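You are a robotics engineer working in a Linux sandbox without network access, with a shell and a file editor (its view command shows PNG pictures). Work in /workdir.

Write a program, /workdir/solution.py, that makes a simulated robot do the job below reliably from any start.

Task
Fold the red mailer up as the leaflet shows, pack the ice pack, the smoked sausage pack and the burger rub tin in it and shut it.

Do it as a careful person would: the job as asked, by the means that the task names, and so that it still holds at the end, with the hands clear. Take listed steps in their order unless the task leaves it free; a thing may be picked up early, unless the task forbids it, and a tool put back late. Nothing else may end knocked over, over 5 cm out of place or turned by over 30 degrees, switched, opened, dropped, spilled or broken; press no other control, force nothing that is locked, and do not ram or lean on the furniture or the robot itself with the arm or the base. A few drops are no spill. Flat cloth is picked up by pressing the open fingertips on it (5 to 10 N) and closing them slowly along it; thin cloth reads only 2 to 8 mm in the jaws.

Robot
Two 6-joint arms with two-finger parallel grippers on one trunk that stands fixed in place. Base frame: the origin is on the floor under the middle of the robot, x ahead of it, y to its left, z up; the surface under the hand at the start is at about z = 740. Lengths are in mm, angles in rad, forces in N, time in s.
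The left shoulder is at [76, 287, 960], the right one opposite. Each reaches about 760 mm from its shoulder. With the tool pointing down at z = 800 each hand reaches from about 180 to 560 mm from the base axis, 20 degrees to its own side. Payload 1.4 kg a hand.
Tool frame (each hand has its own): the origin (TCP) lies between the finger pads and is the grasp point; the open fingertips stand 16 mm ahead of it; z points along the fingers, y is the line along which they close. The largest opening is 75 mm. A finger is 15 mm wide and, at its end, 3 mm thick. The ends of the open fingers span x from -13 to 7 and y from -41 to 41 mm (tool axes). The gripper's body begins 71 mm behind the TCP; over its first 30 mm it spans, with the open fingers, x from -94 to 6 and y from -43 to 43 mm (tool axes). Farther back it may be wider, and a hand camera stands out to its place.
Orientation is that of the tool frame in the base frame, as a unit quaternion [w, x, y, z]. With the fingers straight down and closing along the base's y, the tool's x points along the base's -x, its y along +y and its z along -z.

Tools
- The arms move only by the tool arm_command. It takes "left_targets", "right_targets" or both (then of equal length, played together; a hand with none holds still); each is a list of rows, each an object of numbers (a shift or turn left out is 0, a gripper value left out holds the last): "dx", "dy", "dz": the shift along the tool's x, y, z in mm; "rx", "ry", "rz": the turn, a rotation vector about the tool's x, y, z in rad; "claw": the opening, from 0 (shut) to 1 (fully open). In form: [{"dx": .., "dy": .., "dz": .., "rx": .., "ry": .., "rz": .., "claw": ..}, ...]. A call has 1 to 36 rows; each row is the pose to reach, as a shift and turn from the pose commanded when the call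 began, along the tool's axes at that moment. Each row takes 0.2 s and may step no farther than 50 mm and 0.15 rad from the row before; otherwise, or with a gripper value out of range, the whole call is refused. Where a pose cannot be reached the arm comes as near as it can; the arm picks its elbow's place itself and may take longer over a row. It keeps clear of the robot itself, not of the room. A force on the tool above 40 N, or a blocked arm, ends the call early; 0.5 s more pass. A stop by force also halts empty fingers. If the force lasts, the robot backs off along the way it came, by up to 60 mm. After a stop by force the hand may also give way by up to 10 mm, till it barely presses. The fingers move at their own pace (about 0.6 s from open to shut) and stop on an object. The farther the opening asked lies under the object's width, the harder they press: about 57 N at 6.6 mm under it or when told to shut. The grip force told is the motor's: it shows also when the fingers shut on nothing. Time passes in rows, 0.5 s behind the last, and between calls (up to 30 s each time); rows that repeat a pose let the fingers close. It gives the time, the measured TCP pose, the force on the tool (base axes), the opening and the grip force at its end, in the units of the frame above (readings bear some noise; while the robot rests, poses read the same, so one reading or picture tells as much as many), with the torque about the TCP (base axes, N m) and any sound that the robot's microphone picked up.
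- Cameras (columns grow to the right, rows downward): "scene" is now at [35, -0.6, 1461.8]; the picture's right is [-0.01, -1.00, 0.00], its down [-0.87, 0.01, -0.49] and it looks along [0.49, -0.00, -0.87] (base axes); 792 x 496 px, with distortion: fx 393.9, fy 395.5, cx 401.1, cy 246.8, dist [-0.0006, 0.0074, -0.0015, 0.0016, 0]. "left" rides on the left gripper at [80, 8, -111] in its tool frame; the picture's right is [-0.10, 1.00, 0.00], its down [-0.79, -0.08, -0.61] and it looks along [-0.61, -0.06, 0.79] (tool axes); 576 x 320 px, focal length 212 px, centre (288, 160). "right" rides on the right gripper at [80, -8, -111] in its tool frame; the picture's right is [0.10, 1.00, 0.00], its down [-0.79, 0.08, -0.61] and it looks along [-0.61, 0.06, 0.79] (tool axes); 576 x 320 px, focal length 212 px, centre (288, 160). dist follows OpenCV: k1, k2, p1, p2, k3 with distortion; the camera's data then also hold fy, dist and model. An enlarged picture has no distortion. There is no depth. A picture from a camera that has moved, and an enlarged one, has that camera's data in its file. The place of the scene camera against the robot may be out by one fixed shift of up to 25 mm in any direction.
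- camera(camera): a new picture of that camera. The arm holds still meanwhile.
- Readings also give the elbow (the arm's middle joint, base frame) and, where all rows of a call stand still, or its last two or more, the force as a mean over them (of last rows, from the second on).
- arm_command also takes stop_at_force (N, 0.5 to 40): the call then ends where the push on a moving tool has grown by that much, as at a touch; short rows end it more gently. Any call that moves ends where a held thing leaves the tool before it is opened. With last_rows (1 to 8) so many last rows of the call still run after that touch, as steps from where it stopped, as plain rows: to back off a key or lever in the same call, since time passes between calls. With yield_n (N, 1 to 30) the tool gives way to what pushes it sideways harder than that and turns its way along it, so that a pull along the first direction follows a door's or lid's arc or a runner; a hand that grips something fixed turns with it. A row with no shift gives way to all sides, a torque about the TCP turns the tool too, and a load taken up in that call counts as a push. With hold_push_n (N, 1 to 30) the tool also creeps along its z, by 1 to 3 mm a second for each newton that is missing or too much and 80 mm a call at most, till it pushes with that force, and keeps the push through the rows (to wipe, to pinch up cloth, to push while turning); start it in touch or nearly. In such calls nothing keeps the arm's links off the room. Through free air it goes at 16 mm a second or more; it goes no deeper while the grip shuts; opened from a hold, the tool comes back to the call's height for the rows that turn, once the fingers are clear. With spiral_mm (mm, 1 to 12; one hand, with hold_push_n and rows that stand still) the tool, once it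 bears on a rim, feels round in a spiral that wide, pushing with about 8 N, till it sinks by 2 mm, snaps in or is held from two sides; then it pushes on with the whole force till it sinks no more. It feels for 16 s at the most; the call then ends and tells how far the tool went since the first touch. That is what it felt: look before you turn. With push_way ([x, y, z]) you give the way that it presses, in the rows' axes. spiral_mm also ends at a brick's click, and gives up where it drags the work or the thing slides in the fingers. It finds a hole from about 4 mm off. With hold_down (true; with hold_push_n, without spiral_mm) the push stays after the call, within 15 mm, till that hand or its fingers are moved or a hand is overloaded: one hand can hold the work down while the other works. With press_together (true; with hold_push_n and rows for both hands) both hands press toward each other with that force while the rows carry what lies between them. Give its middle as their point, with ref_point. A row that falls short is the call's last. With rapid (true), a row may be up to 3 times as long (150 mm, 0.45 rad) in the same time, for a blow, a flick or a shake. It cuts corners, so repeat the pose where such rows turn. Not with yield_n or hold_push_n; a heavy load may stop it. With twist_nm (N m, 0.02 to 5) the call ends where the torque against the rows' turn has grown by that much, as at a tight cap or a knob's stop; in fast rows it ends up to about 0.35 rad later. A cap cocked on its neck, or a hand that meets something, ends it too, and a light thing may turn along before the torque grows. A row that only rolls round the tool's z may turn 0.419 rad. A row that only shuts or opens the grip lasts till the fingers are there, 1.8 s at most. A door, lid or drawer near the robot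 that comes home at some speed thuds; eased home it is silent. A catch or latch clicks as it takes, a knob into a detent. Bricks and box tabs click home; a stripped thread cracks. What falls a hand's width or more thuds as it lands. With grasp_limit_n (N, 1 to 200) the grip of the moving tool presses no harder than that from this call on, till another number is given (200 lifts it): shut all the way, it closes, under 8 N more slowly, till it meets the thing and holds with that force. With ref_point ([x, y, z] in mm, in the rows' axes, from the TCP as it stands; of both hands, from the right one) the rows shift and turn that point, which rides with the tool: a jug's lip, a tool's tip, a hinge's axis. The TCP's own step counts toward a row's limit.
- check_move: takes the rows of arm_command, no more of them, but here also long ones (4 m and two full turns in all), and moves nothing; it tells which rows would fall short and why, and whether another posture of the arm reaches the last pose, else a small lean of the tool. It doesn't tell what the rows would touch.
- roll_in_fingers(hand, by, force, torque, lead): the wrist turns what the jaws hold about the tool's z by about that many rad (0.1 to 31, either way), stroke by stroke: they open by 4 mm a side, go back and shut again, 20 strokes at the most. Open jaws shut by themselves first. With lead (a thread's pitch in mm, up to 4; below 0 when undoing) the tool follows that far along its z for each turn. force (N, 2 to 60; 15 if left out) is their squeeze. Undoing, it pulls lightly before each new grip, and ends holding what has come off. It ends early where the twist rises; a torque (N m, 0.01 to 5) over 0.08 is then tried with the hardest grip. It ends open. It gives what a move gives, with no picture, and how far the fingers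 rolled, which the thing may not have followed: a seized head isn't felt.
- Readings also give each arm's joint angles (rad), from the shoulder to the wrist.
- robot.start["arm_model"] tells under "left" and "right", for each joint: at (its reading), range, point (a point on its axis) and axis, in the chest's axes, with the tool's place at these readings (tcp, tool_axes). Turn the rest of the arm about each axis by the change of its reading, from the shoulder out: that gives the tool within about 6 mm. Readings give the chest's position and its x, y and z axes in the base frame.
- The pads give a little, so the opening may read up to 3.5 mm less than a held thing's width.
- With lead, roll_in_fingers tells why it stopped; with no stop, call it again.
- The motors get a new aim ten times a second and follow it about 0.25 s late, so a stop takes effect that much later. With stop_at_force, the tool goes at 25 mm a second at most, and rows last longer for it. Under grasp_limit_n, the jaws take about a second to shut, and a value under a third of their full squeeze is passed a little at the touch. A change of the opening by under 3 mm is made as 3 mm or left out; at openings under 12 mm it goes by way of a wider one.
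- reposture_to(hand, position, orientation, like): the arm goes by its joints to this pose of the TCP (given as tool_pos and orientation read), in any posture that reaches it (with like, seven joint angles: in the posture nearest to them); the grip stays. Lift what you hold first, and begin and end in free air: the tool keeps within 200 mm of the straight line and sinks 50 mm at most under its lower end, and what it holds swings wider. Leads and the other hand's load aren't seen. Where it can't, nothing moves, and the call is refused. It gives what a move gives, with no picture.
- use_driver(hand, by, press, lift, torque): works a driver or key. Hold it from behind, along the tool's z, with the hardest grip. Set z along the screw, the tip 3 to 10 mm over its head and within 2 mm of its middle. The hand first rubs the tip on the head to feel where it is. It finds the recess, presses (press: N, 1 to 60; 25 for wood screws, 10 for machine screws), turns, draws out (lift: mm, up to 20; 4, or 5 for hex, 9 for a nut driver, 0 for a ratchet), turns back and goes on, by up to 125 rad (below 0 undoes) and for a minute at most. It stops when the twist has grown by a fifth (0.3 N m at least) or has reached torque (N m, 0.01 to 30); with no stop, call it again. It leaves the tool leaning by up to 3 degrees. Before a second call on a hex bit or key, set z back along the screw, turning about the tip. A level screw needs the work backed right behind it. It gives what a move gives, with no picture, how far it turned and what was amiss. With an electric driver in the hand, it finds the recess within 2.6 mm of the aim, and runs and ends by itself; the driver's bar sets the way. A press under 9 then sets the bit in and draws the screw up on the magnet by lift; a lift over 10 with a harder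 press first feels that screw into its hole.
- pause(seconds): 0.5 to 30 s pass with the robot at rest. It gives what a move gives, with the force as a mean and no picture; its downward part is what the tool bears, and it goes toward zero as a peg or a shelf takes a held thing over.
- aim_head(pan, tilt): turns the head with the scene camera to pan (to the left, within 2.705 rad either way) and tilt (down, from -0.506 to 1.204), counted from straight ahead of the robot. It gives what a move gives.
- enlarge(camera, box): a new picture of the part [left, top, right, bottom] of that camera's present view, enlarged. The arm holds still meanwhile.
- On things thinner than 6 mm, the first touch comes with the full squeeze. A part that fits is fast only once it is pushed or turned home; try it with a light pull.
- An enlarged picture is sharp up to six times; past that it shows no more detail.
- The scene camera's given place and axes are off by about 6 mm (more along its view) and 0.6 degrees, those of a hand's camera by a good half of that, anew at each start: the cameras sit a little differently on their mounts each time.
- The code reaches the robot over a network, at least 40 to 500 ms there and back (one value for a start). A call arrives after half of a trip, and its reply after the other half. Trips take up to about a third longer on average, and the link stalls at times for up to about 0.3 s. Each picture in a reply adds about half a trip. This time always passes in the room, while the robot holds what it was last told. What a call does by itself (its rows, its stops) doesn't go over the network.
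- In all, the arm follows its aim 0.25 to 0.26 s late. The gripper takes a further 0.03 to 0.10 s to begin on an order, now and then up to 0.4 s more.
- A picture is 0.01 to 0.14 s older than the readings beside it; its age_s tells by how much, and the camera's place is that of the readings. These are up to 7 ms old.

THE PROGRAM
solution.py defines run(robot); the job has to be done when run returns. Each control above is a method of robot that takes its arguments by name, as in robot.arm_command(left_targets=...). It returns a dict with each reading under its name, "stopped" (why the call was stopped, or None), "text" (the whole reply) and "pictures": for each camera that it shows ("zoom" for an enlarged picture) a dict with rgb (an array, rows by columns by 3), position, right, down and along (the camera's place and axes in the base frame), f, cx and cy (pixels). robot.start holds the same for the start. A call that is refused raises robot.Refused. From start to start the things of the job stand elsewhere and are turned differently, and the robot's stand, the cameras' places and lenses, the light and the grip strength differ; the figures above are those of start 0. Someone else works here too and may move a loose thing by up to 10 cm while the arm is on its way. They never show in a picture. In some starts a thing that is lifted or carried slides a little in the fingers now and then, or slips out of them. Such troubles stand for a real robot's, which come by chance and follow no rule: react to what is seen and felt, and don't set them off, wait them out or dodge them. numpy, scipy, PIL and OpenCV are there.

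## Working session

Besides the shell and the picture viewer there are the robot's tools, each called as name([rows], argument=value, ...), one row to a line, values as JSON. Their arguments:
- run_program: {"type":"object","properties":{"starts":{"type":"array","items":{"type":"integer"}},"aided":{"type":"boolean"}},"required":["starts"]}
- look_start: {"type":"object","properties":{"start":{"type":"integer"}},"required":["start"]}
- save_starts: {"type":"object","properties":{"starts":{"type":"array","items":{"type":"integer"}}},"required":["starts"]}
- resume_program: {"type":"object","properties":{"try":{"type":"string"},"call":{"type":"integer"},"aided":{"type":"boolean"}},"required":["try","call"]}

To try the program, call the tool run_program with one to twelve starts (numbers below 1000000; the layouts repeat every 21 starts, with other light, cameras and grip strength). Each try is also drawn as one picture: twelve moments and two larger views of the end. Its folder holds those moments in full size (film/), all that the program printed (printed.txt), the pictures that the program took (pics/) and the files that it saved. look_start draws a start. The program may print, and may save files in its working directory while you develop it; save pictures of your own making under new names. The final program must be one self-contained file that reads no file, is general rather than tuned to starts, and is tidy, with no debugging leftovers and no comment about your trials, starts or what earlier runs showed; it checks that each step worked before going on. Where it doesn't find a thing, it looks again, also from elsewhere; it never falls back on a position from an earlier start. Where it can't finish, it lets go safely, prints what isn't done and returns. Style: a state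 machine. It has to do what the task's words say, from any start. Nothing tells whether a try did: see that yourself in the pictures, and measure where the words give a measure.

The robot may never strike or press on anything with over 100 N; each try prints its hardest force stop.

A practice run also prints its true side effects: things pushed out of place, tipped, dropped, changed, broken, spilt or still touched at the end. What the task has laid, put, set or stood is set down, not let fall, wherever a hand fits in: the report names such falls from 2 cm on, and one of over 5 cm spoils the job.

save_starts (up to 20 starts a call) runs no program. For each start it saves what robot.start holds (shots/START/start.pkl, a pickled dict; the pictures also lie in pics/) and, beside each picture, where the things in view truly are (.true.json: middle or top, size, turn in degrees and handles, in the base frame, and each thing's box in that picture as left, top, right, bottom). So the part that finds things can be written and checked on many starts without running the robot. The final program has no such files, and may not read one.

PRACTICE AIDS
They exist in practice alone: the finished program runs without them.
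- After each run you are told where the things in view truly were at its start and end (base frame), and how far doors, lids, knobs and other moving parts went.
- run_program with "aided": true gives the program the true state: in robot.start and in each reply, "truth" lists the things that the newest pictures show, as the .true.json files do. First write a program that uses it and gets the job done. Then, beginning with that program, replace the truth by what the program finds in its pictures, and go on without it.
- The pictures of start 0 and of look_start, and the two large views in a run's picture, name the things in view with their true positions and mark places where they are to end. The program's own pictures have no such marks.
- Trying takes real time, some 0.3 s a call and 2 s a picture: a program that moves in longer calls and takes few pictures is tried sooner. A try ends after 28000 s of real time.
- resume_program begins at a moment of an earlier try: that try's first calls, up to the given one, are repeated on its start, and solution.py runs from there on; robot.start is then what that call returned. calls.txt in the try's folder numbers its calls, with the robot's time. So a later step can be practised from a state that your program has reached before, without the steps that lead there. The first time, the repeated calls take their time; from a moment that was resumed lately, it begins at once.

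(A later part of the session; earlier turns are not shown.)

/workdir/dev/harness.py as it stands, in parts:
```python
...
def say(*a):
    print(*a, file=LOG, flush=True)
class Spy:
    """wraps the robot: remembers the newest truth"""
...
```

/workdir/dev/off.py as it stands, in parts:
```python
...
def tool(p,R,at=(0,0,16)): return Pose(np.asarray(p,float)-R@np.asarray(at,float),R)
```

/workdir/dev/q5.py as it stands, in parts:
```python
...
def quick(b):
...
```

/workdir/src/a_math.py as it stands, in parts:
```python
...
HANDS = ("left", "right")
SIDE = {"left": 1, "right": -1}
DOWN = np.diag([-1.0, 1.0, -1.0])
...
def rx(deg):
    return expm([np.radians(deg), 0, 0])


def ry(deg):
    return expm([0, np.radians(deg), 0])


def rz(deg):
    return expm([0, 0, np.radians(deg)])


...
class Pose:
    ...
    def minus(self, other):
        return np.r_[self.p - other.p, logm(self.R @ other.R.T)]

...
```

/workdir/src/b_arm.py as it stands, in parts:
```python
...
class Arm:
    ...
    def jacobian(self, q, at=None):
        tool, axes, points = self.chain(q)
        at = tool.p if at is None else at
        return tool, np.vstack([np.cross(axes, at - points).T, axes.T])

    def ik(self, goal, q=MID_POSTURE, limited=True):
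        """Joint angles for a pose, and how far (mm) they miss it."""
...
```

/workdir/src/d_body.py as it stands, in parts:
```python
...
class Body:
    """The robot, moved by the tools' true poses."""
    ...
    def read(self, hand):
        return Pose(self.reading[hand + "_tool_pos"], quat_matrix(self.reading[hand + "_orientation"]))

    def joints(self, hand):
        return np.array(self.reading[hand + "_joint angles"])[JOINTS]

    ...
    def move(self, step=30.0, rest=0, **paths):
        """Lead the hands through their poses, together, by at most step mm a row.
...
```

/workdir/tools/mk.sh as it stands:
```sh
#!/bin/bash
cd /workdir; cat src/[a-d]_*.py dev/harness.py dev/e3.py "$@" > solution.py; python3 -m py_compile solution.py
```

View /tmp/a.png

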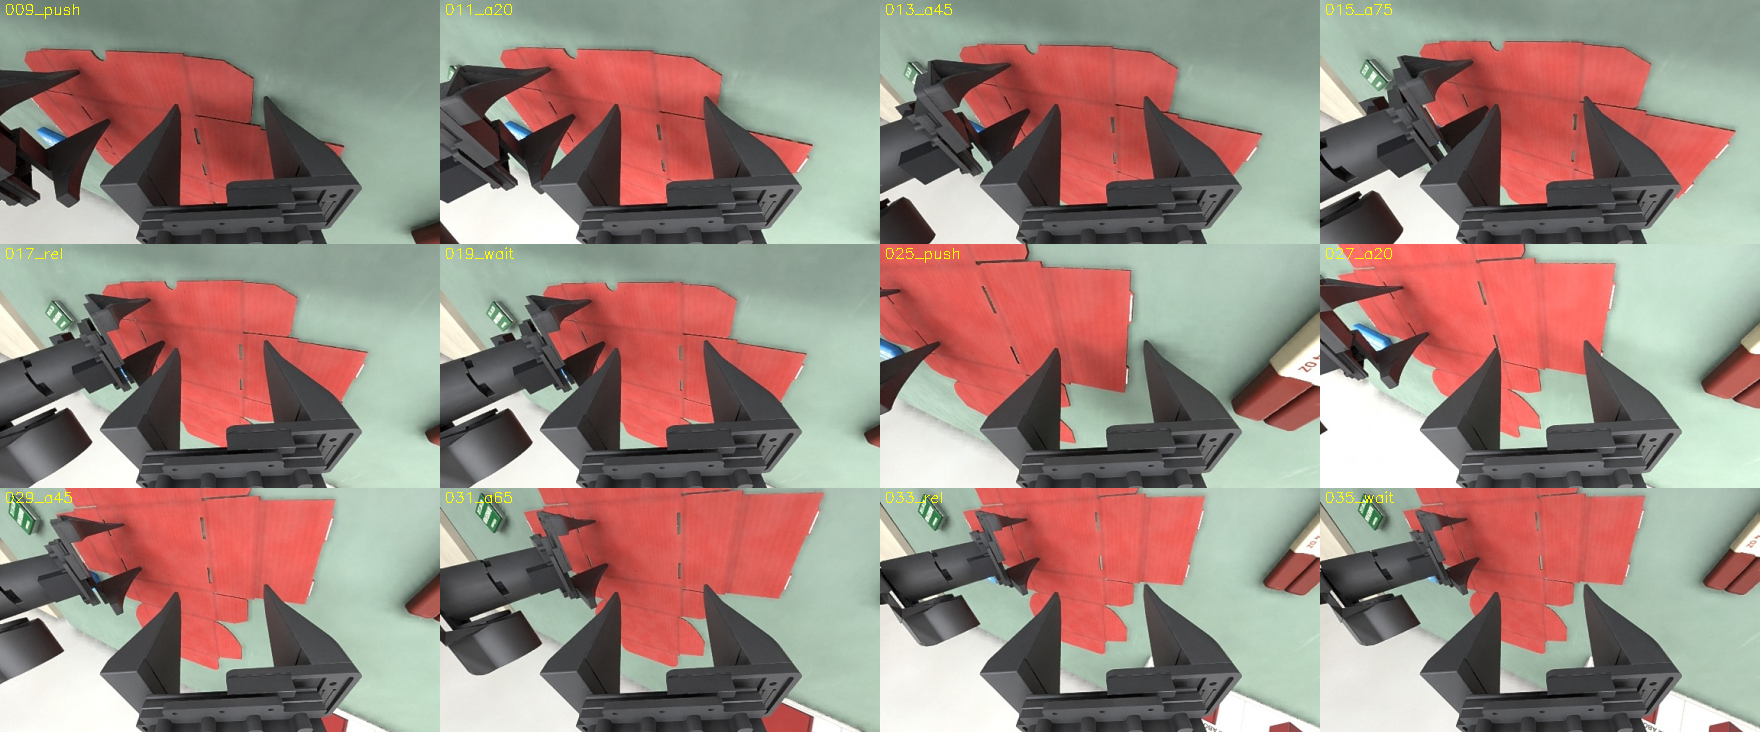

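```bash
cd /workdir; cat > dev/e8.py <<'E'

def run(robot):
    robot=Spy(robot); b=Body(robot); S=[]
    box=quick(b)
    rng=np.random.default_rng(1)
    def T(p,R,at=(0,0,16)): return box*tool(p,R,at)
    def log(tag):
        for h in HANDS:
            S.append((tag,h,b.arm[h].ik(b.command[h],b.posture[h],False)[0],b.arm[h].ik(b.read(h),b.joints(h),False)[0],b.arm[h].jacobian(b.joints(h))[1],b.reading[h+'_wrist_force'],b.reading[h+'_torque'],b.joints(h),b.command[h].minus(b.read(h))))
        pickle.dump(S,open('S.pkl','wb'))
    for k,(u,v,tilt,roll) in enumerate([(-110,215,0,0),(110,215,30,60),(180,190,-20,90)]):
        G=lambda d,z: {h:T([u+d[0],SIDE[h]*(v+d[1]),z],ry(-15*(k==2))@rx(-SIDE[h]*tilt)@rz(-SIDE[h]*roll)@DOWN) for h in HANDS}
        b.move(40,rest=2,**{h:(g,0) for h,g in G([0,0],60).items()}); log('free')
        for i in range(5):
            b.move(10,rest=2,**G(rng.uniform(-8,8,2),40+rng.uniform(-10,10))); log('free')
        b.move(10,rest=2,**G([0,0],5)); log('free')
        for i in range(9):
            b.move(8,rest=2,**G(rng.uniform(-15,15,2)*(i>0),-rng.uniform(10,22))); log('press')
        b.move(20,**G([0,0],60))
E
tools/mk.sh dev/q5.py dev/e8.py
```

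```text
(no output)
```

run_program(starts=[5], aided=true)

```text
start 5: the program ran to its end; ended at 96 s after 55 calls; force stops 0; side effects: none; picture: runs/017_start5/film.png
truly, at the start (base frame, mm): red mailer middle [392.0, 21.0, 741.0], turned -81.0 degrees; ice pack middle [523.0, -243.0, 749.0], turned 84.0 degrees; red mailer inside top [396.0, 22.0, 743.0], turned -81.0 degrees; smoked sausage pack middle [309.0, 390.0, 749.0], turned 0.0 degrees; burger rub tin middle [394.0, -354.0, 749.0], turned -58.0 degrees; red mailer right front ear middle [317.0, -128.0, 741.0], turned to -0.0 degrees (shut 90.0, open 0.0); red mailer right wall top middle [422.0, -156.0, 741.0], turned to 0.0 degrees (shut 90.0, open 0.0); red mailer right inner wall middle [428.0, -192.0, 741.0], turned to 0.0 degrees (shut 90.0, open 0.0); red mailer right outer wall middle [416.0, -119.0, 741.0], turned to 0.0 degrees (shut 90.0, open 0.0); red mailer left front ear middle [272.0, 138.0, 741.0], turned to -0.0 degrees (shut 90.0, open 0.0); red mailer left outer wall middle [369.0, 162.0, 741.0], turned to 0.0 degrees (shut 90.0, open 0.0); red mailer left wall top middle [363.0, 199.0, 741.0], turned to 0.0 degrees (shut 90.0, open 0.0); red mailer right back ear middle [513.0, -96.0, 741.0], turned to 0.0 degrees (shut 90.0, open 0.0); red mailer front wall middle [293.0, 5.0, 741.0], turned to 0.0 degrees (shut 90.0, open 0.0); red mailer left inner wall middle [357.0, 235.0, 741.0], turned to 0.0 degrees (shut 90.0, open 0.0); red mailer left back ear middle [468.0, 171.0, 741.0], turned to 0.0 degrees (shut 90.0, open 0.0)
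truly, at the end (base frame, mm): red mailer middle [392.0, 21.0, 741.0], turned -81.0 degrees; ice pack middle [523.0, -243.0, 749.0], turned 85.0 degrees; red mailer inside top [396.0, 22.0, 743.0], turned -81.0 degrees; smoked sausage pack middle [309.0, 390.0, 749.0], turned 0.0 degrees; burger rub tin middle [394.0, -354.0, 749.0], turned -58.0 degrees; red mailer left lid wing middle [570.0, 175.0, 741.0], turned to 0.0 degrees (shut 90.0, open 0.0); red mailer right lid wing middle [610.0, -67.0, 741.0], turned to 0.0 degrees (shut 90.0, open 0.0); red mailer right back ear middle [513.0, -96.0, 741.0], turned to 0.0 degrees (shut 90.0, open 0.0); red mailer left back ear middle [468.0, 171.0, 741.0], turned to 0.0 degrees (shut 90.0, open 0.0); red mailer right wall top middle [422.0, -156.0, 741.0], turned to 0.0 degrees (shut 90.0, open 0.0); red mailer right inner wall middle [428.0, -192.0, 741.0], turned to 0.0 degrees (shut 90.0, open 0.0); red mailer right outer wall middle [416.0, -119.0, 741.0], turned to 0.0 degrees (shut 90.0, open 0.0); red mailer left wall top middle [363.0, 199.0, 741.0], turned to 0.0 degrees (shut 90.0, open 0.0); red mailer left inner wall middle [357.0, 235.0, 741.0], turned to 0.0 degrees (shut 90.0, open 0.0); red mailer left outer wall middle [369.0, 162.0, 741.0], turned to 0.0 degrees (shut 90.0, open 0.0); red mailer lid middle [589.0, 54.0, 741.0], turned to -0.0 degrees (shut 90.0, open 0.0)
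truly, parts that move: red mailer right front ear turns from 90 (shut) to 0 (open) degrees: -0 at the start, -0 to -0 on the way, -0 at the end; red mailer right wall top turns from 90 (shut) to 0 (open) degrees: 0 at the start, 0 to 0 on the way, 0 at the end; red mailer right inner wall turns from 90 (shut) to 0 (open) degrees: 0 at the start, 0 to 0 on the way, 0 at the end; red mailer right outer wall turns from 90 (shut) to 0 (open) degrees: 0 at the start, 0 to 0 on the way, 0 at the end; red mailer left front ear turns from 90 (shut) to 0 (open) degrees: -0 at the start, -0 to -0 on the way, -0 at the end; red mailer left outer wall turns from 90 (shut) to 0 (open) degrees: 0 at the start, 0 to 0 on the way, 0 at the end; red mailer left wall top turns from 90 (shut) to 0 (open) degrees: 0 at the start, 0 to 0 on the way, 0 at the end; red mailer right back ear turns from 90 (shut) to 0 (open) degrees: 0 at the start, 0 to 0 on the way, 0 at the end
```

```bash
cd /workdir; d=$(ls -d runs/* | tail -1); cat $d/log.txt; cat > /tmp/k.py <<E
import pickle,numpy as np
np.set_printoptions(precision=2,suppress=True,linewidth=200)
S=pickle.load(open('$d/S.pkl','rb'))
for h in ('left','right'):
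    D=[s for s in S if s[1]==h]
    dq=np.array([s[2]-s[3] for s in D]); tau=np.array([s[4].T@np.r_[np.array(s[5])/1000,s[6]] for s in D])
    for j in range(6):
        A=np.c_[dq[:,j],np.ones(len(D))]; x=np.linalg.lstsq(A,-tau[:,j],rcond=None)[0]; print(h,j,x,'res',np.std(A@x+tau[:,j]).round(3),'free dq mrad',(1000*dq[[s[0]=='free' for s in D],j]).round(0)[:14])
D=[s for s in S if s[1]=='left']
for s in D[:16]: print(s[0],s[8]*[1,1,1,57,57,57],s[5],s[6])
E
python3 /tmp/k.py
```

```text
  TEXT 12 ["left hand out of reach, approached as far as the arm can: row 3 (row 3: the arm would meet the robot's body; short by 6.0 mm and 0.0 rad)"]
  TEXT 13 ["left hand out of reach, approached as far as the arm can: row 1 (row 1: the arm would meet the robot's body; short by 8.0 mm and 0.0 rad)"]
  TEXT 14 ["left hand out of reach, approached as far as the arm can: row 1 (row 1: the arm would meet the robot's body; short by 7.0 mm and 0.0 rad)"]
  TEXT 16 ["left hand out of reach, approached as far as the arm can: row 1 (row 1: the arm would meet the robot's body; short by 6.0 mm and 0.0 rad)"]
  TEXT 17 ["left hand out of reach, approached as far as the arm can: row 1 (row 1: the arm would meet the robot's body; short by 7.0 mm and 0.017 rad)"]
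  TEXT 18 ["left hand out of reach, approached as far as the arm can: row 1 (row 1: the arm would meet the robot's body; short by 8.0 mm and 0.017 rad)"]
  TEXT 19 ["left hand out of reach, approached as far as the arm can: row 1 (row 1: the arm would meet the robot's body; short by 8.0 mm and 0.017 rad)"]
  TEXT 20 ["left hand out of reach, approached as far as the arm can: row 1 (row 1: the arm would meet the robot's body; short by 6.0 mm and 0.017 rad)"]
  TEXT 22 ['right hand out of reach, approached as far as the arm can: row 10 (row 10: joint 4 at its end (1 is at the shoulder); short by 11.0 mm and 0.052 rad)']
left 0 [71.75 -0.09] res 0.432 free dq mrad [ -5. -11.  -7.  -6.  -2.  -3.   1.  -2.   3.  -1.  -4.   2.   3.  -0.]
left 1 [59.26  1.19] res 1.866 free dq mrad [ 1.  2.  4. -9. -1.  5. -0. 24. 11. 11. -4. 20. -1. 18.]
left 2 [19.39  1.06] res 0.885 free dq mrad [  1.   4.  -3.   4.   3.  -6.   6. -80. -63. -55. -57. -69. -67. -41.]
left 3 [ 8.18 -0.91] res 0.627 free dq mrad [ -1.  -6.   0.   1.  -7.  -4.  -9. 114. 108. 107. 106. 116. 118.  75.]
left 4 [7.76 0.27] res 0.211 free dq mrad [ -2.  -3.  -3.  -2.  -3.  -3.  -3. -24. -23. -24. -25. -23. -22. -15.]
left 5 [10.31 -0.03] res 0.108 free dq mrad [-1. -7. -4. -3.  4.  1.  4.  4.  9.  1. -2.  6.  6.  0.]
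right 0 [15.25 -0.18] res 0.581 free dq mrad [ 1. -5.  6.  3.  1.  2.  2.  0.  0. -4. -7.  2.  1. -4.]
right 1 [2.21 1.21] res 1.36 free dq mrad [ 17.  12.   8.  -6.  -9.   2.   6.   0. -11.  -7.  -6.  16.  -7.  11.]
right 2 [0.17 0.53] res 0.984 free dq mrad [-12.   2.  -5.   2.   2.  -3.   4.   0.  -6. -16. -14. -34. -16. -21.]
right 3 [ 1.83 -0.3 ] res 0.731 free dq mrad [-4. -9.  2.  4.  1. -0. -6.  0.  6. 10.  9. 22.  8.  7.]
right 4 [13.42 -0.03] res 0.11 free dq mrad [ 5.  4.  4.  5.  4.  3.  4.  0. -3. -5. -4. -3. -5. -4.]
right 5 [ 2.37 -0.04] res 0.119 free dq mrad [ 1. -8.  5.  0. -1. -0.  1.  0. -4. -7. -5.  3.  2. -5.]
free [ 0.24  0.76 -0.33 -0.1   0.06  0.22] [0.3, 1.1, 0.0] [0.03, 0.04, -0.01]
free [ 0.25  1.88 -1.04 -0.19 -0.01  0.22] [-0.3, -1.2, -0.4] [-0.01, 0.03, 0.02]
free [ 0.79  1.04 -0.4  -0.13  0.14  0.22] [-1.5, 0.2, 0.2] [-0.06, 0.0, 0.0]
free [ 0.13  1.02  1.32 -0.21 -0.21  0.22] [1.3, 0.3, -0.4] [-0.02, -0.03, -0.03]
free [ 0.37 -0.4  -0.46 -0.19 -0.19  0.33] [0.8, 0.5, -0.6] [0.01, -0.06, 0.0]
free [ 2.57 -0.62 -0.36 -0.23 -0.22  0.22] [-1.7, -1.0, 0.3] [0.03, 0.01, 0.03]
free [-0.53 -0.71 -0.75 -0.22 -0.13  0.21] [0.2, 0.3, 0.6] [0.01, 0.03, -0.02]
press [0. 0. 0. 0. 0. 0.] [-1.9, 1.9, 14.3] [0.11, -0.26, -0.01]
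press [0. 0. 0. 0. 0. 0.] [-1.4, 2.1, 12.8] [0.09, -0.21, -0.01]
press [0. 0. 0. 0. 0. 0.] [-2.5, 2.3, 13.4] [0.06, -0.23, -0.01]
press [  9.63   6.13 -16.47   1.57  -3.    -0.  ] [-1.5, 0.2, 28.0] [0.16, -0.39, -0.05]
press [0. 0. 0. 0. 0. 0.] [0.3, 1.7, 28.5] [0.18, -0.35, -0.05]
press [0. 0. 0. 0. 0. 0.] [-0.8, 1.7, 28.6] [0.19, -0.38, -0.03]
press [0. 0. 0. 0. 0. 0.] [-1.3, 0.7, 27.9] [0.19, -0.4, -0.01]
press [0. 0. 0. 0. 0. 0.] [-1.4, 1.0, 28.7] [0.22, -0.38, 0.01]
press [0. 0. 0. 0. 0. 0.] [-1.6, 0.7, 28.1] [0.18, -0.37, -0.06]
```

```bash
cd /workdir; d=$(ls -d runs/* | tail -1); cat > /tmp/k.py <<E
import pickle,numpy as np
np.set_printoptions(precision=2,suppress=True,linewidth=200)
S=pickle.load(open('$d/S.pkl','rb'))
for h,sl in (('right',slice(0,16)),('right',slice(16,32)),('right',slice(32,48)),('left',slice(16,32)),('left',slice(32,48))):
    D=[s for s in S if s[1]==h][sl]
    dq=np.array([s[2]-s[3] for s in D]); tau=np.array([s[4].T@np.r_[np.array(s[5])/1000,s[6]] for s in D])
    o=[]
    for j in range(6):
        A=np.c_[dq[:,j],np.ones(len(D))]; x=np.linalg.lstsq(A,-tau[:,j],rcond=None)[0]; o.append('%.1f %+.2f (%.2f)'%(x[0],x[1],np.std(A@x+tau[:,j])))
    print(h,' | '.join(o))
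D=[s for s in S if s[1]=='right']
for s in D[:16]: print(s[0],s[8]*[1,1,1,57,57,57],s[5],s[6],(1000*(s[2]-s[3])).round(0),-(s[4].T@np.r_[np.array(s[5])/1000,s[6]]))
E
python3 /tmp/k.py; grep -n "" $d/calls.txt | sed -n 12,13p | cut -c1-600
```

```text
right 1.2 -0.20 (0.37) | 32.5 +0.85 (1.16) | 7.1 +0.14 (0.96) | 6.1 -0.04 (0.47) | 15.7 -0.05 (0.10) | 0.8 -0.03 (0.05)
right 63.3 +0.27 (0.39) | 57.0 +0.30 (1.03) | 47.2 +1.08 (0.86) | 14.2 -0.05 (0.75) | 13.3 -0.00 (0.10) | 5.9 -0.02 (0.14)
right 49.0 -0.09 (0.47) | 3.5 +0.71 (1.18) | 0.3 +0.65 (0.78) | -0.4 -0.05 (0.75) | 11.3 -0.07 (0.10) | 9.2 +0.00 (0.13)
left 62.1 -0.06 (0.33) | 103.6 -0.66 (1.23) | 34.7 +1.88 (0.69) | 10.0 -1.12 (0.47) | 11.0 +0.30 (0.13) | 8.1 -0.07 (0.11)
left 77.2 -0.35 (0.43) | 64.4 +0.49 (1.20) | 19.5 +1.10 (0.74) | 9.4 -0.99 (0.60) | 6.2 +0.20 (0.16) | 18.0 -0.08 (0.10)
free [ 3.33  0.68 -2.56 -0.26 -0.05  0.03] [0.0, 0.2, -0.3] [0.02, 0.0, 0.02] [  1.  17. -12.  -4.   5.   1.] [-0.07 -0.06 -0.02  0.03  0.05  0.01]
free [-0.14 -2.51 -3.68 -0.3   0.22  0.14] [-0.2, 0.2, -0.1] [-0.01, 0.01, -0.03] [-5. 12.  2. -9.  4. -8.] [-0.04 -0.06 -0.08 -0.04  0.03 -0.04]
free [-0.25  1.27 -1.23 -0.28  0.2   0.04] [-1.5, 0.1, 0.2] [-0.01, -0.01, 0.03] [ 6.  8. -5.  2.  4.  5.] [-0.2  -0.17 -0.53 -0.34  0.08  0.01]
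free [-1.   -0.22  1.29 -0.26 -0.03  0.15] [1.9, 0.6, 0.0] [0.0, -0.02, 0.0] [ 3. -6.  2.  4.  5.  0.] [ 0.02  0.35  0.82  0.5  -0.01 -0.01]
free [ 0.76 -0.18  2.06 -0.12 -0.45  0.14] [1.3, 0.4, -0.4] [-0.02, -0.01, -0.06] [ 1. -9.  2.  1.  4. -1.] [ 0.07  0.13  0.5   0.35 -0.03 -0.07]
free [ 0.85  0.39 -0.11 -0.15 -0.11  0.14] [-1.1, -0.3, 0.7] [-0.01, 0.02, -0.04] [ 2.  2. -3. -0.  3. -0.] [ 0.02 -0.04 -0.39 -0.33  0.01 -0.04]
free [-1.23 -0.53 -2.36 -0.29  0.14  0.03] [-0.1, 0.2, 0.8] [-0.01, -0.01, 0.02] [ 2.  6.  4. -6.  4.  1.] [-0.08  0.21  0.09 -0.03  0.03  0.01]
press [ -2.09  -0.98 -13.96  -0.31   0.28   0.03] [0.5, -0.4, 12.1] [-0.02, 0.08, 0.02] [  1.  42.  10. -46.   4.   0.] [ 0.13  3.11  1.56 -0.49 -0.02  0.04]
press [-12.09   4.17 -18.29  -0.32   0.4    0.05] [1.4, -0.5, 13.3] [0.02, 0.12, 0.04] [ 27.  39.  46. -76.   3.  26.] [ 0.22  3.55  2.03 -0.38 -0.03  0.07]
press [ -8.9   -1.49 -20.94  -0.33   0.41   0.04] [0.4, -0.3, 14.3] [-0.02, 0.08, -0.02] [  6.  51.  41. -83.   3.   5.] [ 0.13  3.65  1.79 -0.61  0.01 -0.  ]
press [ 10.74  -2.93 -15.95  -0.57  -3.08   0.13] [-3.5, 1.2, 6.5] [-0.05, -0.04, 0.03] [  -5.   34.   16. -100.   25.   -7.] [-0.66  1.09 -0.51 -1.04  0.35 -0.06]
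press [-12.52   9.08 -21.22  -0.58  -2.83   0.05] [0.4, 0.0, 9.7] [0.08, -0.04, 0.02] [  53.   10.  100. -155.   25.   52.] [ 0.02  2.65  1.34 -0.37  0.12  0.02]
press [ -5.47  11.46 -16.89  -0.58  -2.85   0.05] [-4.4, -1.1, 9.6] [0.04, -0.02, 0.0] [  52.   14.   64. -122.   25.   52.] [-0.11  1.58 -0.8  -1.57  0.15  0.01]
press [  4.4   -0.57 -20.61  -0.56  -3.19   0.14] [-6.7, 1.2, 7.9] [-0.06, -0.09, -0.01] [   8.   34.   46. -131.   26.    6.] [-0.9   0.86 -1.62 -1.81  0.49 -0.12]
press [-17.74  -2.1  -15.41  -0.76  -2.26   0.14] [0.6, 1.9, 7.7] [0.0, 0.0, 0.01] [  24.  -21.  127. -140.   25.   22.] [-0.46  2.22  1.38 -0.12  0.33 -0.07]
press [-16.45  -4.96 -19.93  -0.88  -2.26   0.14] [-1.5, 3.4, 8.3] [-0.08, 0.02, 0.03] [  15.   -5.  126. -155.   26.   13.] [-1.06  2.01  0.73 -0.58  0.61 -0.14]
12:12 20.1 s arm_command
13:13 21.1 s arm_command
```

```bash
cd /workdir; cat > dev/e8.py <<'E'

def run(robot):
    robot=Spy(robot); b=Body(robot); S=[]
    box=quick(b)
    rng=np.random.default_rng(1)
    r=robot.check_move(left_targets=[{'dz':10}]); say({k:v for k,v in r.items() if k!='truth'})
    r=robot.check_move(left_targets=[{'dz':10},{'dx':150,'dy':-200,'dz':100}],right_targets=[{'dz':10},{'dz':20}]); say({k:v for k,v in r.items() if k!='truth'})
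    def T(p,R,at=(0,0,16)): return box*tool(p,R,at)
    def log(tag):
        for h in HANDS:
            S.append((tag,h,b.arm[h].ik(b.command[h],b.posture[h],False)[0],b.arm[h].ik(b.read(h),b.joints(h),False)[0],b.arm[h].jacobian(b.joints(h))[1],b.reading[h+'_wrist_force'],b.reading[h+'_torque'],b.joints(h),b.command[h].minus(b.read(h))))
        pickle.dump(S,open('S.pkl','wb'))
    for k,(u,v,tilt,roll) in enumerate([(-95,200,25,0),(110,200,0,60),(110,200,35,90)]):
        G=lambda d,z: {h:T([u+d[0],SIDE[h]*(v+d[1]),z],ry(-15)@rx(-SIDE[h]*tilt)@rz(-SIDE[h]*roll)@DOWN) for h in HANDS}
        b.move(40,rest=2,**{h:(g,0) for h,g in G([0,0],60).items()}); log('free')
        for i in range(5):
            b.move(10,rest=2,**G(rng.uniform(-8,8,2),40+rng.uniform(-10,10))); log('free')
        b.move(10,rest=2,**G([0,0],5)); log('free')
        for i in range(9):
            b.move(8,rest=2,**G(rng.uniform(-15,15,2)*(i>0),-rng.uniform(10,22))); log('press')
        b.move(20,**G([0,0],60))
E
tools/mk.sh dev/q5.py dev/e8.py
```

```text
(no output)
```

run_program(starts=[5], aided=true)

```text
start 5: the program ran to its end; ended at 93 s after 57 calls; force stops 0; side effects: none; picture: runs/018_start5/film.png
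truly, at the start (base frame, mm): red mailer middle [392.0, 21.0, 741.0], turned -81.0 degrees; ice pack middle [523.0, -243.0, 749.0], turned 84.0 degrees; red mailer inside top [396.0, 22.0, 743.0], turned -81.0 degrees; smoked sausage pack middle [309.0, 390.0, 749.0], turned 0.0 degrees; burger rub tin middle [394.0, -354.0, 749.0], turned -58.0 degrees; red mailer right front ear middle [317.0, -128.0, 741.0], turned to -0.0 degrees (shut 90.0, open 0.0); red mailer right wall top middle [422.0, -156.0, 741.0], turned to 0.0 degrees (shut 90.0, open 0.0); red mailer right inner wall middle [428.0, -192.0, 741.0], turned to 0.0 degrees (shut 90.0, open 0.0); red mailer right outer wall middle [416.0, -119.0, 741.0], turned to 0.0 degrees (shut 90.0, open 0.0); red mailer left front ear middle [272.0, 138.0, 741.0], turned to -0.0 degrees (shut 90.0, open 0.0); red mailer left outer wall middle [369.0, 162.0, 741.0], turned to 0.0 degrees (shut 90.0, open 0.0); red mailer left wall top middle [363.0, 199.0, 741.0], turned to 0.0 degrees (shut 90.0, open 0.0); red mailer right back ear middle [513.0, -96.0, 741.0], turned to 0.0 degrees (shut 90.0, open 0.0); red mailer front wall middle [293.0, 5.0, 741.0], turned to 0.0 degrees (shut 90.0, open 0.0); red mailer left inner wall middle [357.0, 235.0, 741.0], turned to 0.0 degrees (shut 90.0, open 0.0); red mailer left back ear middle [468.0, 171.0, 741.0], turned to 0.0 degrees (shut 90.0, open 0.0)
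truly, at the end (base frame, mm): red mailer middle [392.0, 21.0, 741.0], turned -81.0 degrees; ice pack middle [523.0, -243.0, 749.0], turned 84.0 degrees; red mailer inside top [396.0, 22.0, 743.0], turned -81.0 degrees; smoked sausage pack middle [309.0, 390.0, 749.0], turned 0.0 degrees; burger rub tin middle [394.0, -354.0, 749.0], turned -58.0 degrees; red mailer left back ear middle [468.0, 171.0, 741.0], turned to 0.0 degrees (shut 90.0, open 0.0); red mailer left inner wall middle [357.0, 235.0, 741.0], turned to 0.0 degrees (shut 90.0, open 0.0); red mailer left wall top middle [363.0, 199.0, 741.0], turned to 0.0 degrees (shut 90.0, open 0.0); red mailer right back ear middle [513.0, -96.0, 741.0], turned to 0.0 degrees (shut 90.0, open 0.0); red mailer left outer wall middle [369.0, 162.0, 741.0], turned to 0.0 degrees (shut 90.0, open 0.0); red mailer left lid wing middle [570.0, 175.0, 741.0], turned to 0.0 degrees (shut 90.0, open 0.0); red mailer right inner wall middle [428.0, -192.0, 741.0], turned to 0.0 degrees (shut 90.0, open 0.0); red mailer right wall top middle [422.0, -156.0, 741.0], turned to 0.0 degrees (shut 90.0, open 0.0); red mailer right lid wing middle [610.0, -67.0, 741.0], turned to 0.0 degrees (shut 90.0, open 0.0); red mailer right outer wall middle [416.0, -119.0, 741.0], turned to 0.0 degrees (shut 90.0, open 0.0); red mailer back wall middle [492.0, 38.0, 741.0], turned to -0.0 degrees (shut 90.0, open 0.0)
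truly, parts that move: red mailer right front ear turns from 90 (shut) to 0 (open) degrees: -0 at the start, -0 to -0 on the way, -0 at the end; red mailer right wall top turns from 90 (shut) to 0 (open) degrees: 0 at the start, 0 to 0 on the way, 0 at the end; red mailer right inner wall turns from 90 (shut) to 0 (open) degrees: 0 at the start, 0 to 0 on the way, 0 at the end; red mailer right outer wall turns from 90 (shut) to 0 (open) degrees: 0 at the start, 0 to 0 on the way, 0 at the end; red mailer left front ear turns from 90 (shut) to 0 (open) degrees: -0 at the start, -0 to -0 on the way, -0 at the end; red mailer left outer wall turns from 90 (shut) to 0 (open) degrees: 0 at the start, 0 to 0 on the way, 0 at the end; red mailer left wall top turns from 90 (shut) to 0 (open) degrees: 0 at the start, 0 to 0 on the way, 0 at the end; red mailer right back ear turns from 90 (shut) to 0 (open) degrees: 0 at the start, 0 to 0 on the way, 0 at the end
```

```bash
cd /workdir; d=$(ls -d runs/* | tail -1); cat $d/log.txt | cut -c1-1200; cat > /tmp/k.py <<E
import pickle,numpy as np
np.set_printoptions(precision=2,suppress=True,linewidth=200)
S=pickle.load(open('$d/S.pkl','rb'))
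for h,sl in (('right',slice(0,48)),('left',slice(0,48))):
    D=[s for s in S if s[1]==h][sl]
    dq=np.array([s[2]-s[3] for s in D]); tau=np.array([s[4].T@np.r_[np.array(s[5])/1000,s[6]] for s in D])
    o=[]
    for j in range(6):
        A=np.c_[dq[:,j],np.ones(len(D))]; x=np.linalg.lstsq(A,-tau[:,j],rcond=None)[0]; o.append('%.1f %+.2f (%.2f)'%(x[0],x[1],np.std(A@x+tau[:,j])))
    print(h,' | '.join(o))
D=[s for s in S if s[1]=='right']
for s in D[4:16]: print(s[0],s[8]*[1,1,1,57,57,57],s[5],(1000*(s[2]-s[3])).round(0),-(s[4].T@np.r_[np.array(s[5])/1000,s[6]]))
E
python3 /tmp/k.py
```

```text
  TEXT 5 ['every row is in reach']
{'stopped': None, 'text': 'every row is in reach', 'every row is in reach': '', 'pictures': {}}
  TEXT 6 ["left hand would fall short: row 2 (row 2: the arm would meet the robot's body; short by 130.0 mm and 0.0 rad; no clear posture reaches the last pose from here)"]
{'stopped': None, 'text': "left hand would fall short: row 2 (row 2: the arm would meet the robot's body; short by 130.0 mm and 0.0 rad; no clear posture reaches the last pose from here)", 'left hand would fall short': "row 2 (row 2: the arm would meet the robot's body; short by 130.0 mm and 0.0 rad; no clear posture reaches the last pose from here)", 'pictures': {}}
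  TEXT 8 ["left hand out of reach, approached as far as the arm can: row 3 (row 3: the arm would meet the robot's body; short by 4.0 mm and 0.0 rad)"]
  TEXT 13 ["left hand out of reach, approached as far as the arm can: row 1 (row 1: the arm would meet the robot's body; short by 8.0 mm and 0.0 rad)"]
  TEXT 14 ["left hand out of reach, approached as far as the arm can: row 1 (row 1: the arm would meet the robot's body; short by 7.0 mm and 0.0 rad)"]
  TEXT 15 ["left hand out of reach, approached as far as the arm can: row 1 (row 1: the arm would meet the robot's body; short by 8.0 mm and 0.0 rad)"]
  TEXT 16 ["left hand out of reach, approached as far as the arm can: row 1 (row 1: the arm would meet the robot's body; short by 8.0 mm and 0.0 rad)"]
  TEXT 17 ["left hand out of reach, approached as far as the arm can: row 1 (row 1: the arm would meet the robot's body; short by 6.0 mm and 0.0 rad)"]
  TEXT 18 ["left hand out of reach, approached as far as the arm can: row 1 (row 1: the arm would meet the robot's body; short by 8.0 mm and 0.0 rad)"]
  TEXT 19 ["left hand out of reach, approached as far as the arm can: row 1 (row 1: the arm would meet the robot's body; short by 8.0 mm and 0.0 rad)"]
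  TEXT 20 ["left hand out of reach, approached as far as the arm can: row 1 (row 1: the arm would meet the robot's body; short by 8.0 mm and 0.0 rad)"]
  TEXT 21 ["left hand out of reach, approached as far as the arm can: row 1 (row 1: the arm would meet the robot's body; short by 7.0 mm and 0.0 rad)"]
  TEXT 22 ["left hand out of reach, approached as far as the arm can: row 1 (row 1: the arm would meet the robot's body; short by 6.0 mm and 0.0 rad)"]
right 4.3 -0.06 (0.23) | -0.9 +0.09 (0.26) | 2.3 -0.16 (0.57) | -1.1 -0.15 (0.43) | -5.5 +0.02 (0.10) | 1.0 -0.01 (0.07)
left 54.2 -0.09 (0.33) | 73.2 +0.17 (0.60) | 54.7 -0.02 (0.44) | 11.1 -0.18 (0.29) | 12.3 +0.07 (0.16) | 8.7 -0.08 (0.07)
free [ 0.01  0.51  2.47  0.14 -0.39  0.05] [0.3, 1.2, -0.7] [  1. -12.   4.   1.  -2.   0.] [-0.23 -0.12  0.04  0.08  0.1  -0.09]
free [ 0.37  0.94  0.78  0.11 -0.17  0.1 ] [-1.1, 1.0, 1.0] [ 2. -3.  0. -1. -2.  1.] [-0.37  0.04 -0.29 -0.26  0.24 -0.09]
free [ -1.     5.36 -23.57   0.06   0.24   0.06] [-0.8, -0.2, 1.0] [  18.   86.   17. -107.    3.   19.] [-0.01  0.08 -0.21 -0.21  0.06 -0.04]
press [ -0.96   5.02 -41.27   0.05   0.28   0.06] [1.6, -0.3, -0.7] [  17.  156.   20. -179.    2.   18.] [ 0.24  0.08  0.53  0.33 -0.17  0.03]
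press [ -9.37  10.7  -44.17   0.05   0.29   0.07] [0.2, -0.5, 0.0] [  41.  153.   56. -223.    8.   43.] [ 0.13  0.02  0.06  0.03 -0.06  0.03]
press [ -5.99   4.45 -46.94   0.05   0.3    0.06] [0.1, -1.4, 0.6] [  17.  171.   41. -215.    2.   18.] [ 0.41  0.13  0.06 -0.02 -0.18  0.02]
press [ 14.1    0.36 -42.75   0.06   0.15   0.03] [-1.3, 0.8, 0.1] [  -4.  192.  -45. -143.   -2.   -5.] [-0.38 -0.16 -0.47 -0.25  0.17  0.  ]
press [ -9.19  13.12 -47.8    0.06   0.42  -0.01] [0.3, 0.1, 0.8] [  49.  169.   54. -239.   10.   54.] [0.   0.28 0.28 0.1  0.02 0.  ]
press [ -2.2   15.67 -43.48   0.06   0.4   -0.01] [0.8, 0.5, -0.5] [  54.  165.   23. -207.   12.   59.] [-0.05  0.04  0.3   0.2  -0.03  0.01]
press [  8.46   2.95 -47.31   0.06   0.16   0.03] [-1.1, -0.6, -0.3] [   6.  198.  -19. -179.   -0.    7.] [ 0.05 -0.3  -0.56 -0.28 -0.1   0.02]
press [-11.43   1.72 -40.81   0.1   -0.06   0.11] [2.1, -0.1, -0.8] [  10.  131.   71. -207.    0.    9.] [ 0.21  0.19  0.78  0.49 -0.13  0.07]
press [-10.45  -1.01 -45.34   0.1   -0.05   0.1 ] [-0.6, 0.6, -0.9] [  -1.  152.   67. -219.   -2.   -2.] [-0.23 -0.37 -0.42 -0.17  0.04 -0.02]
```

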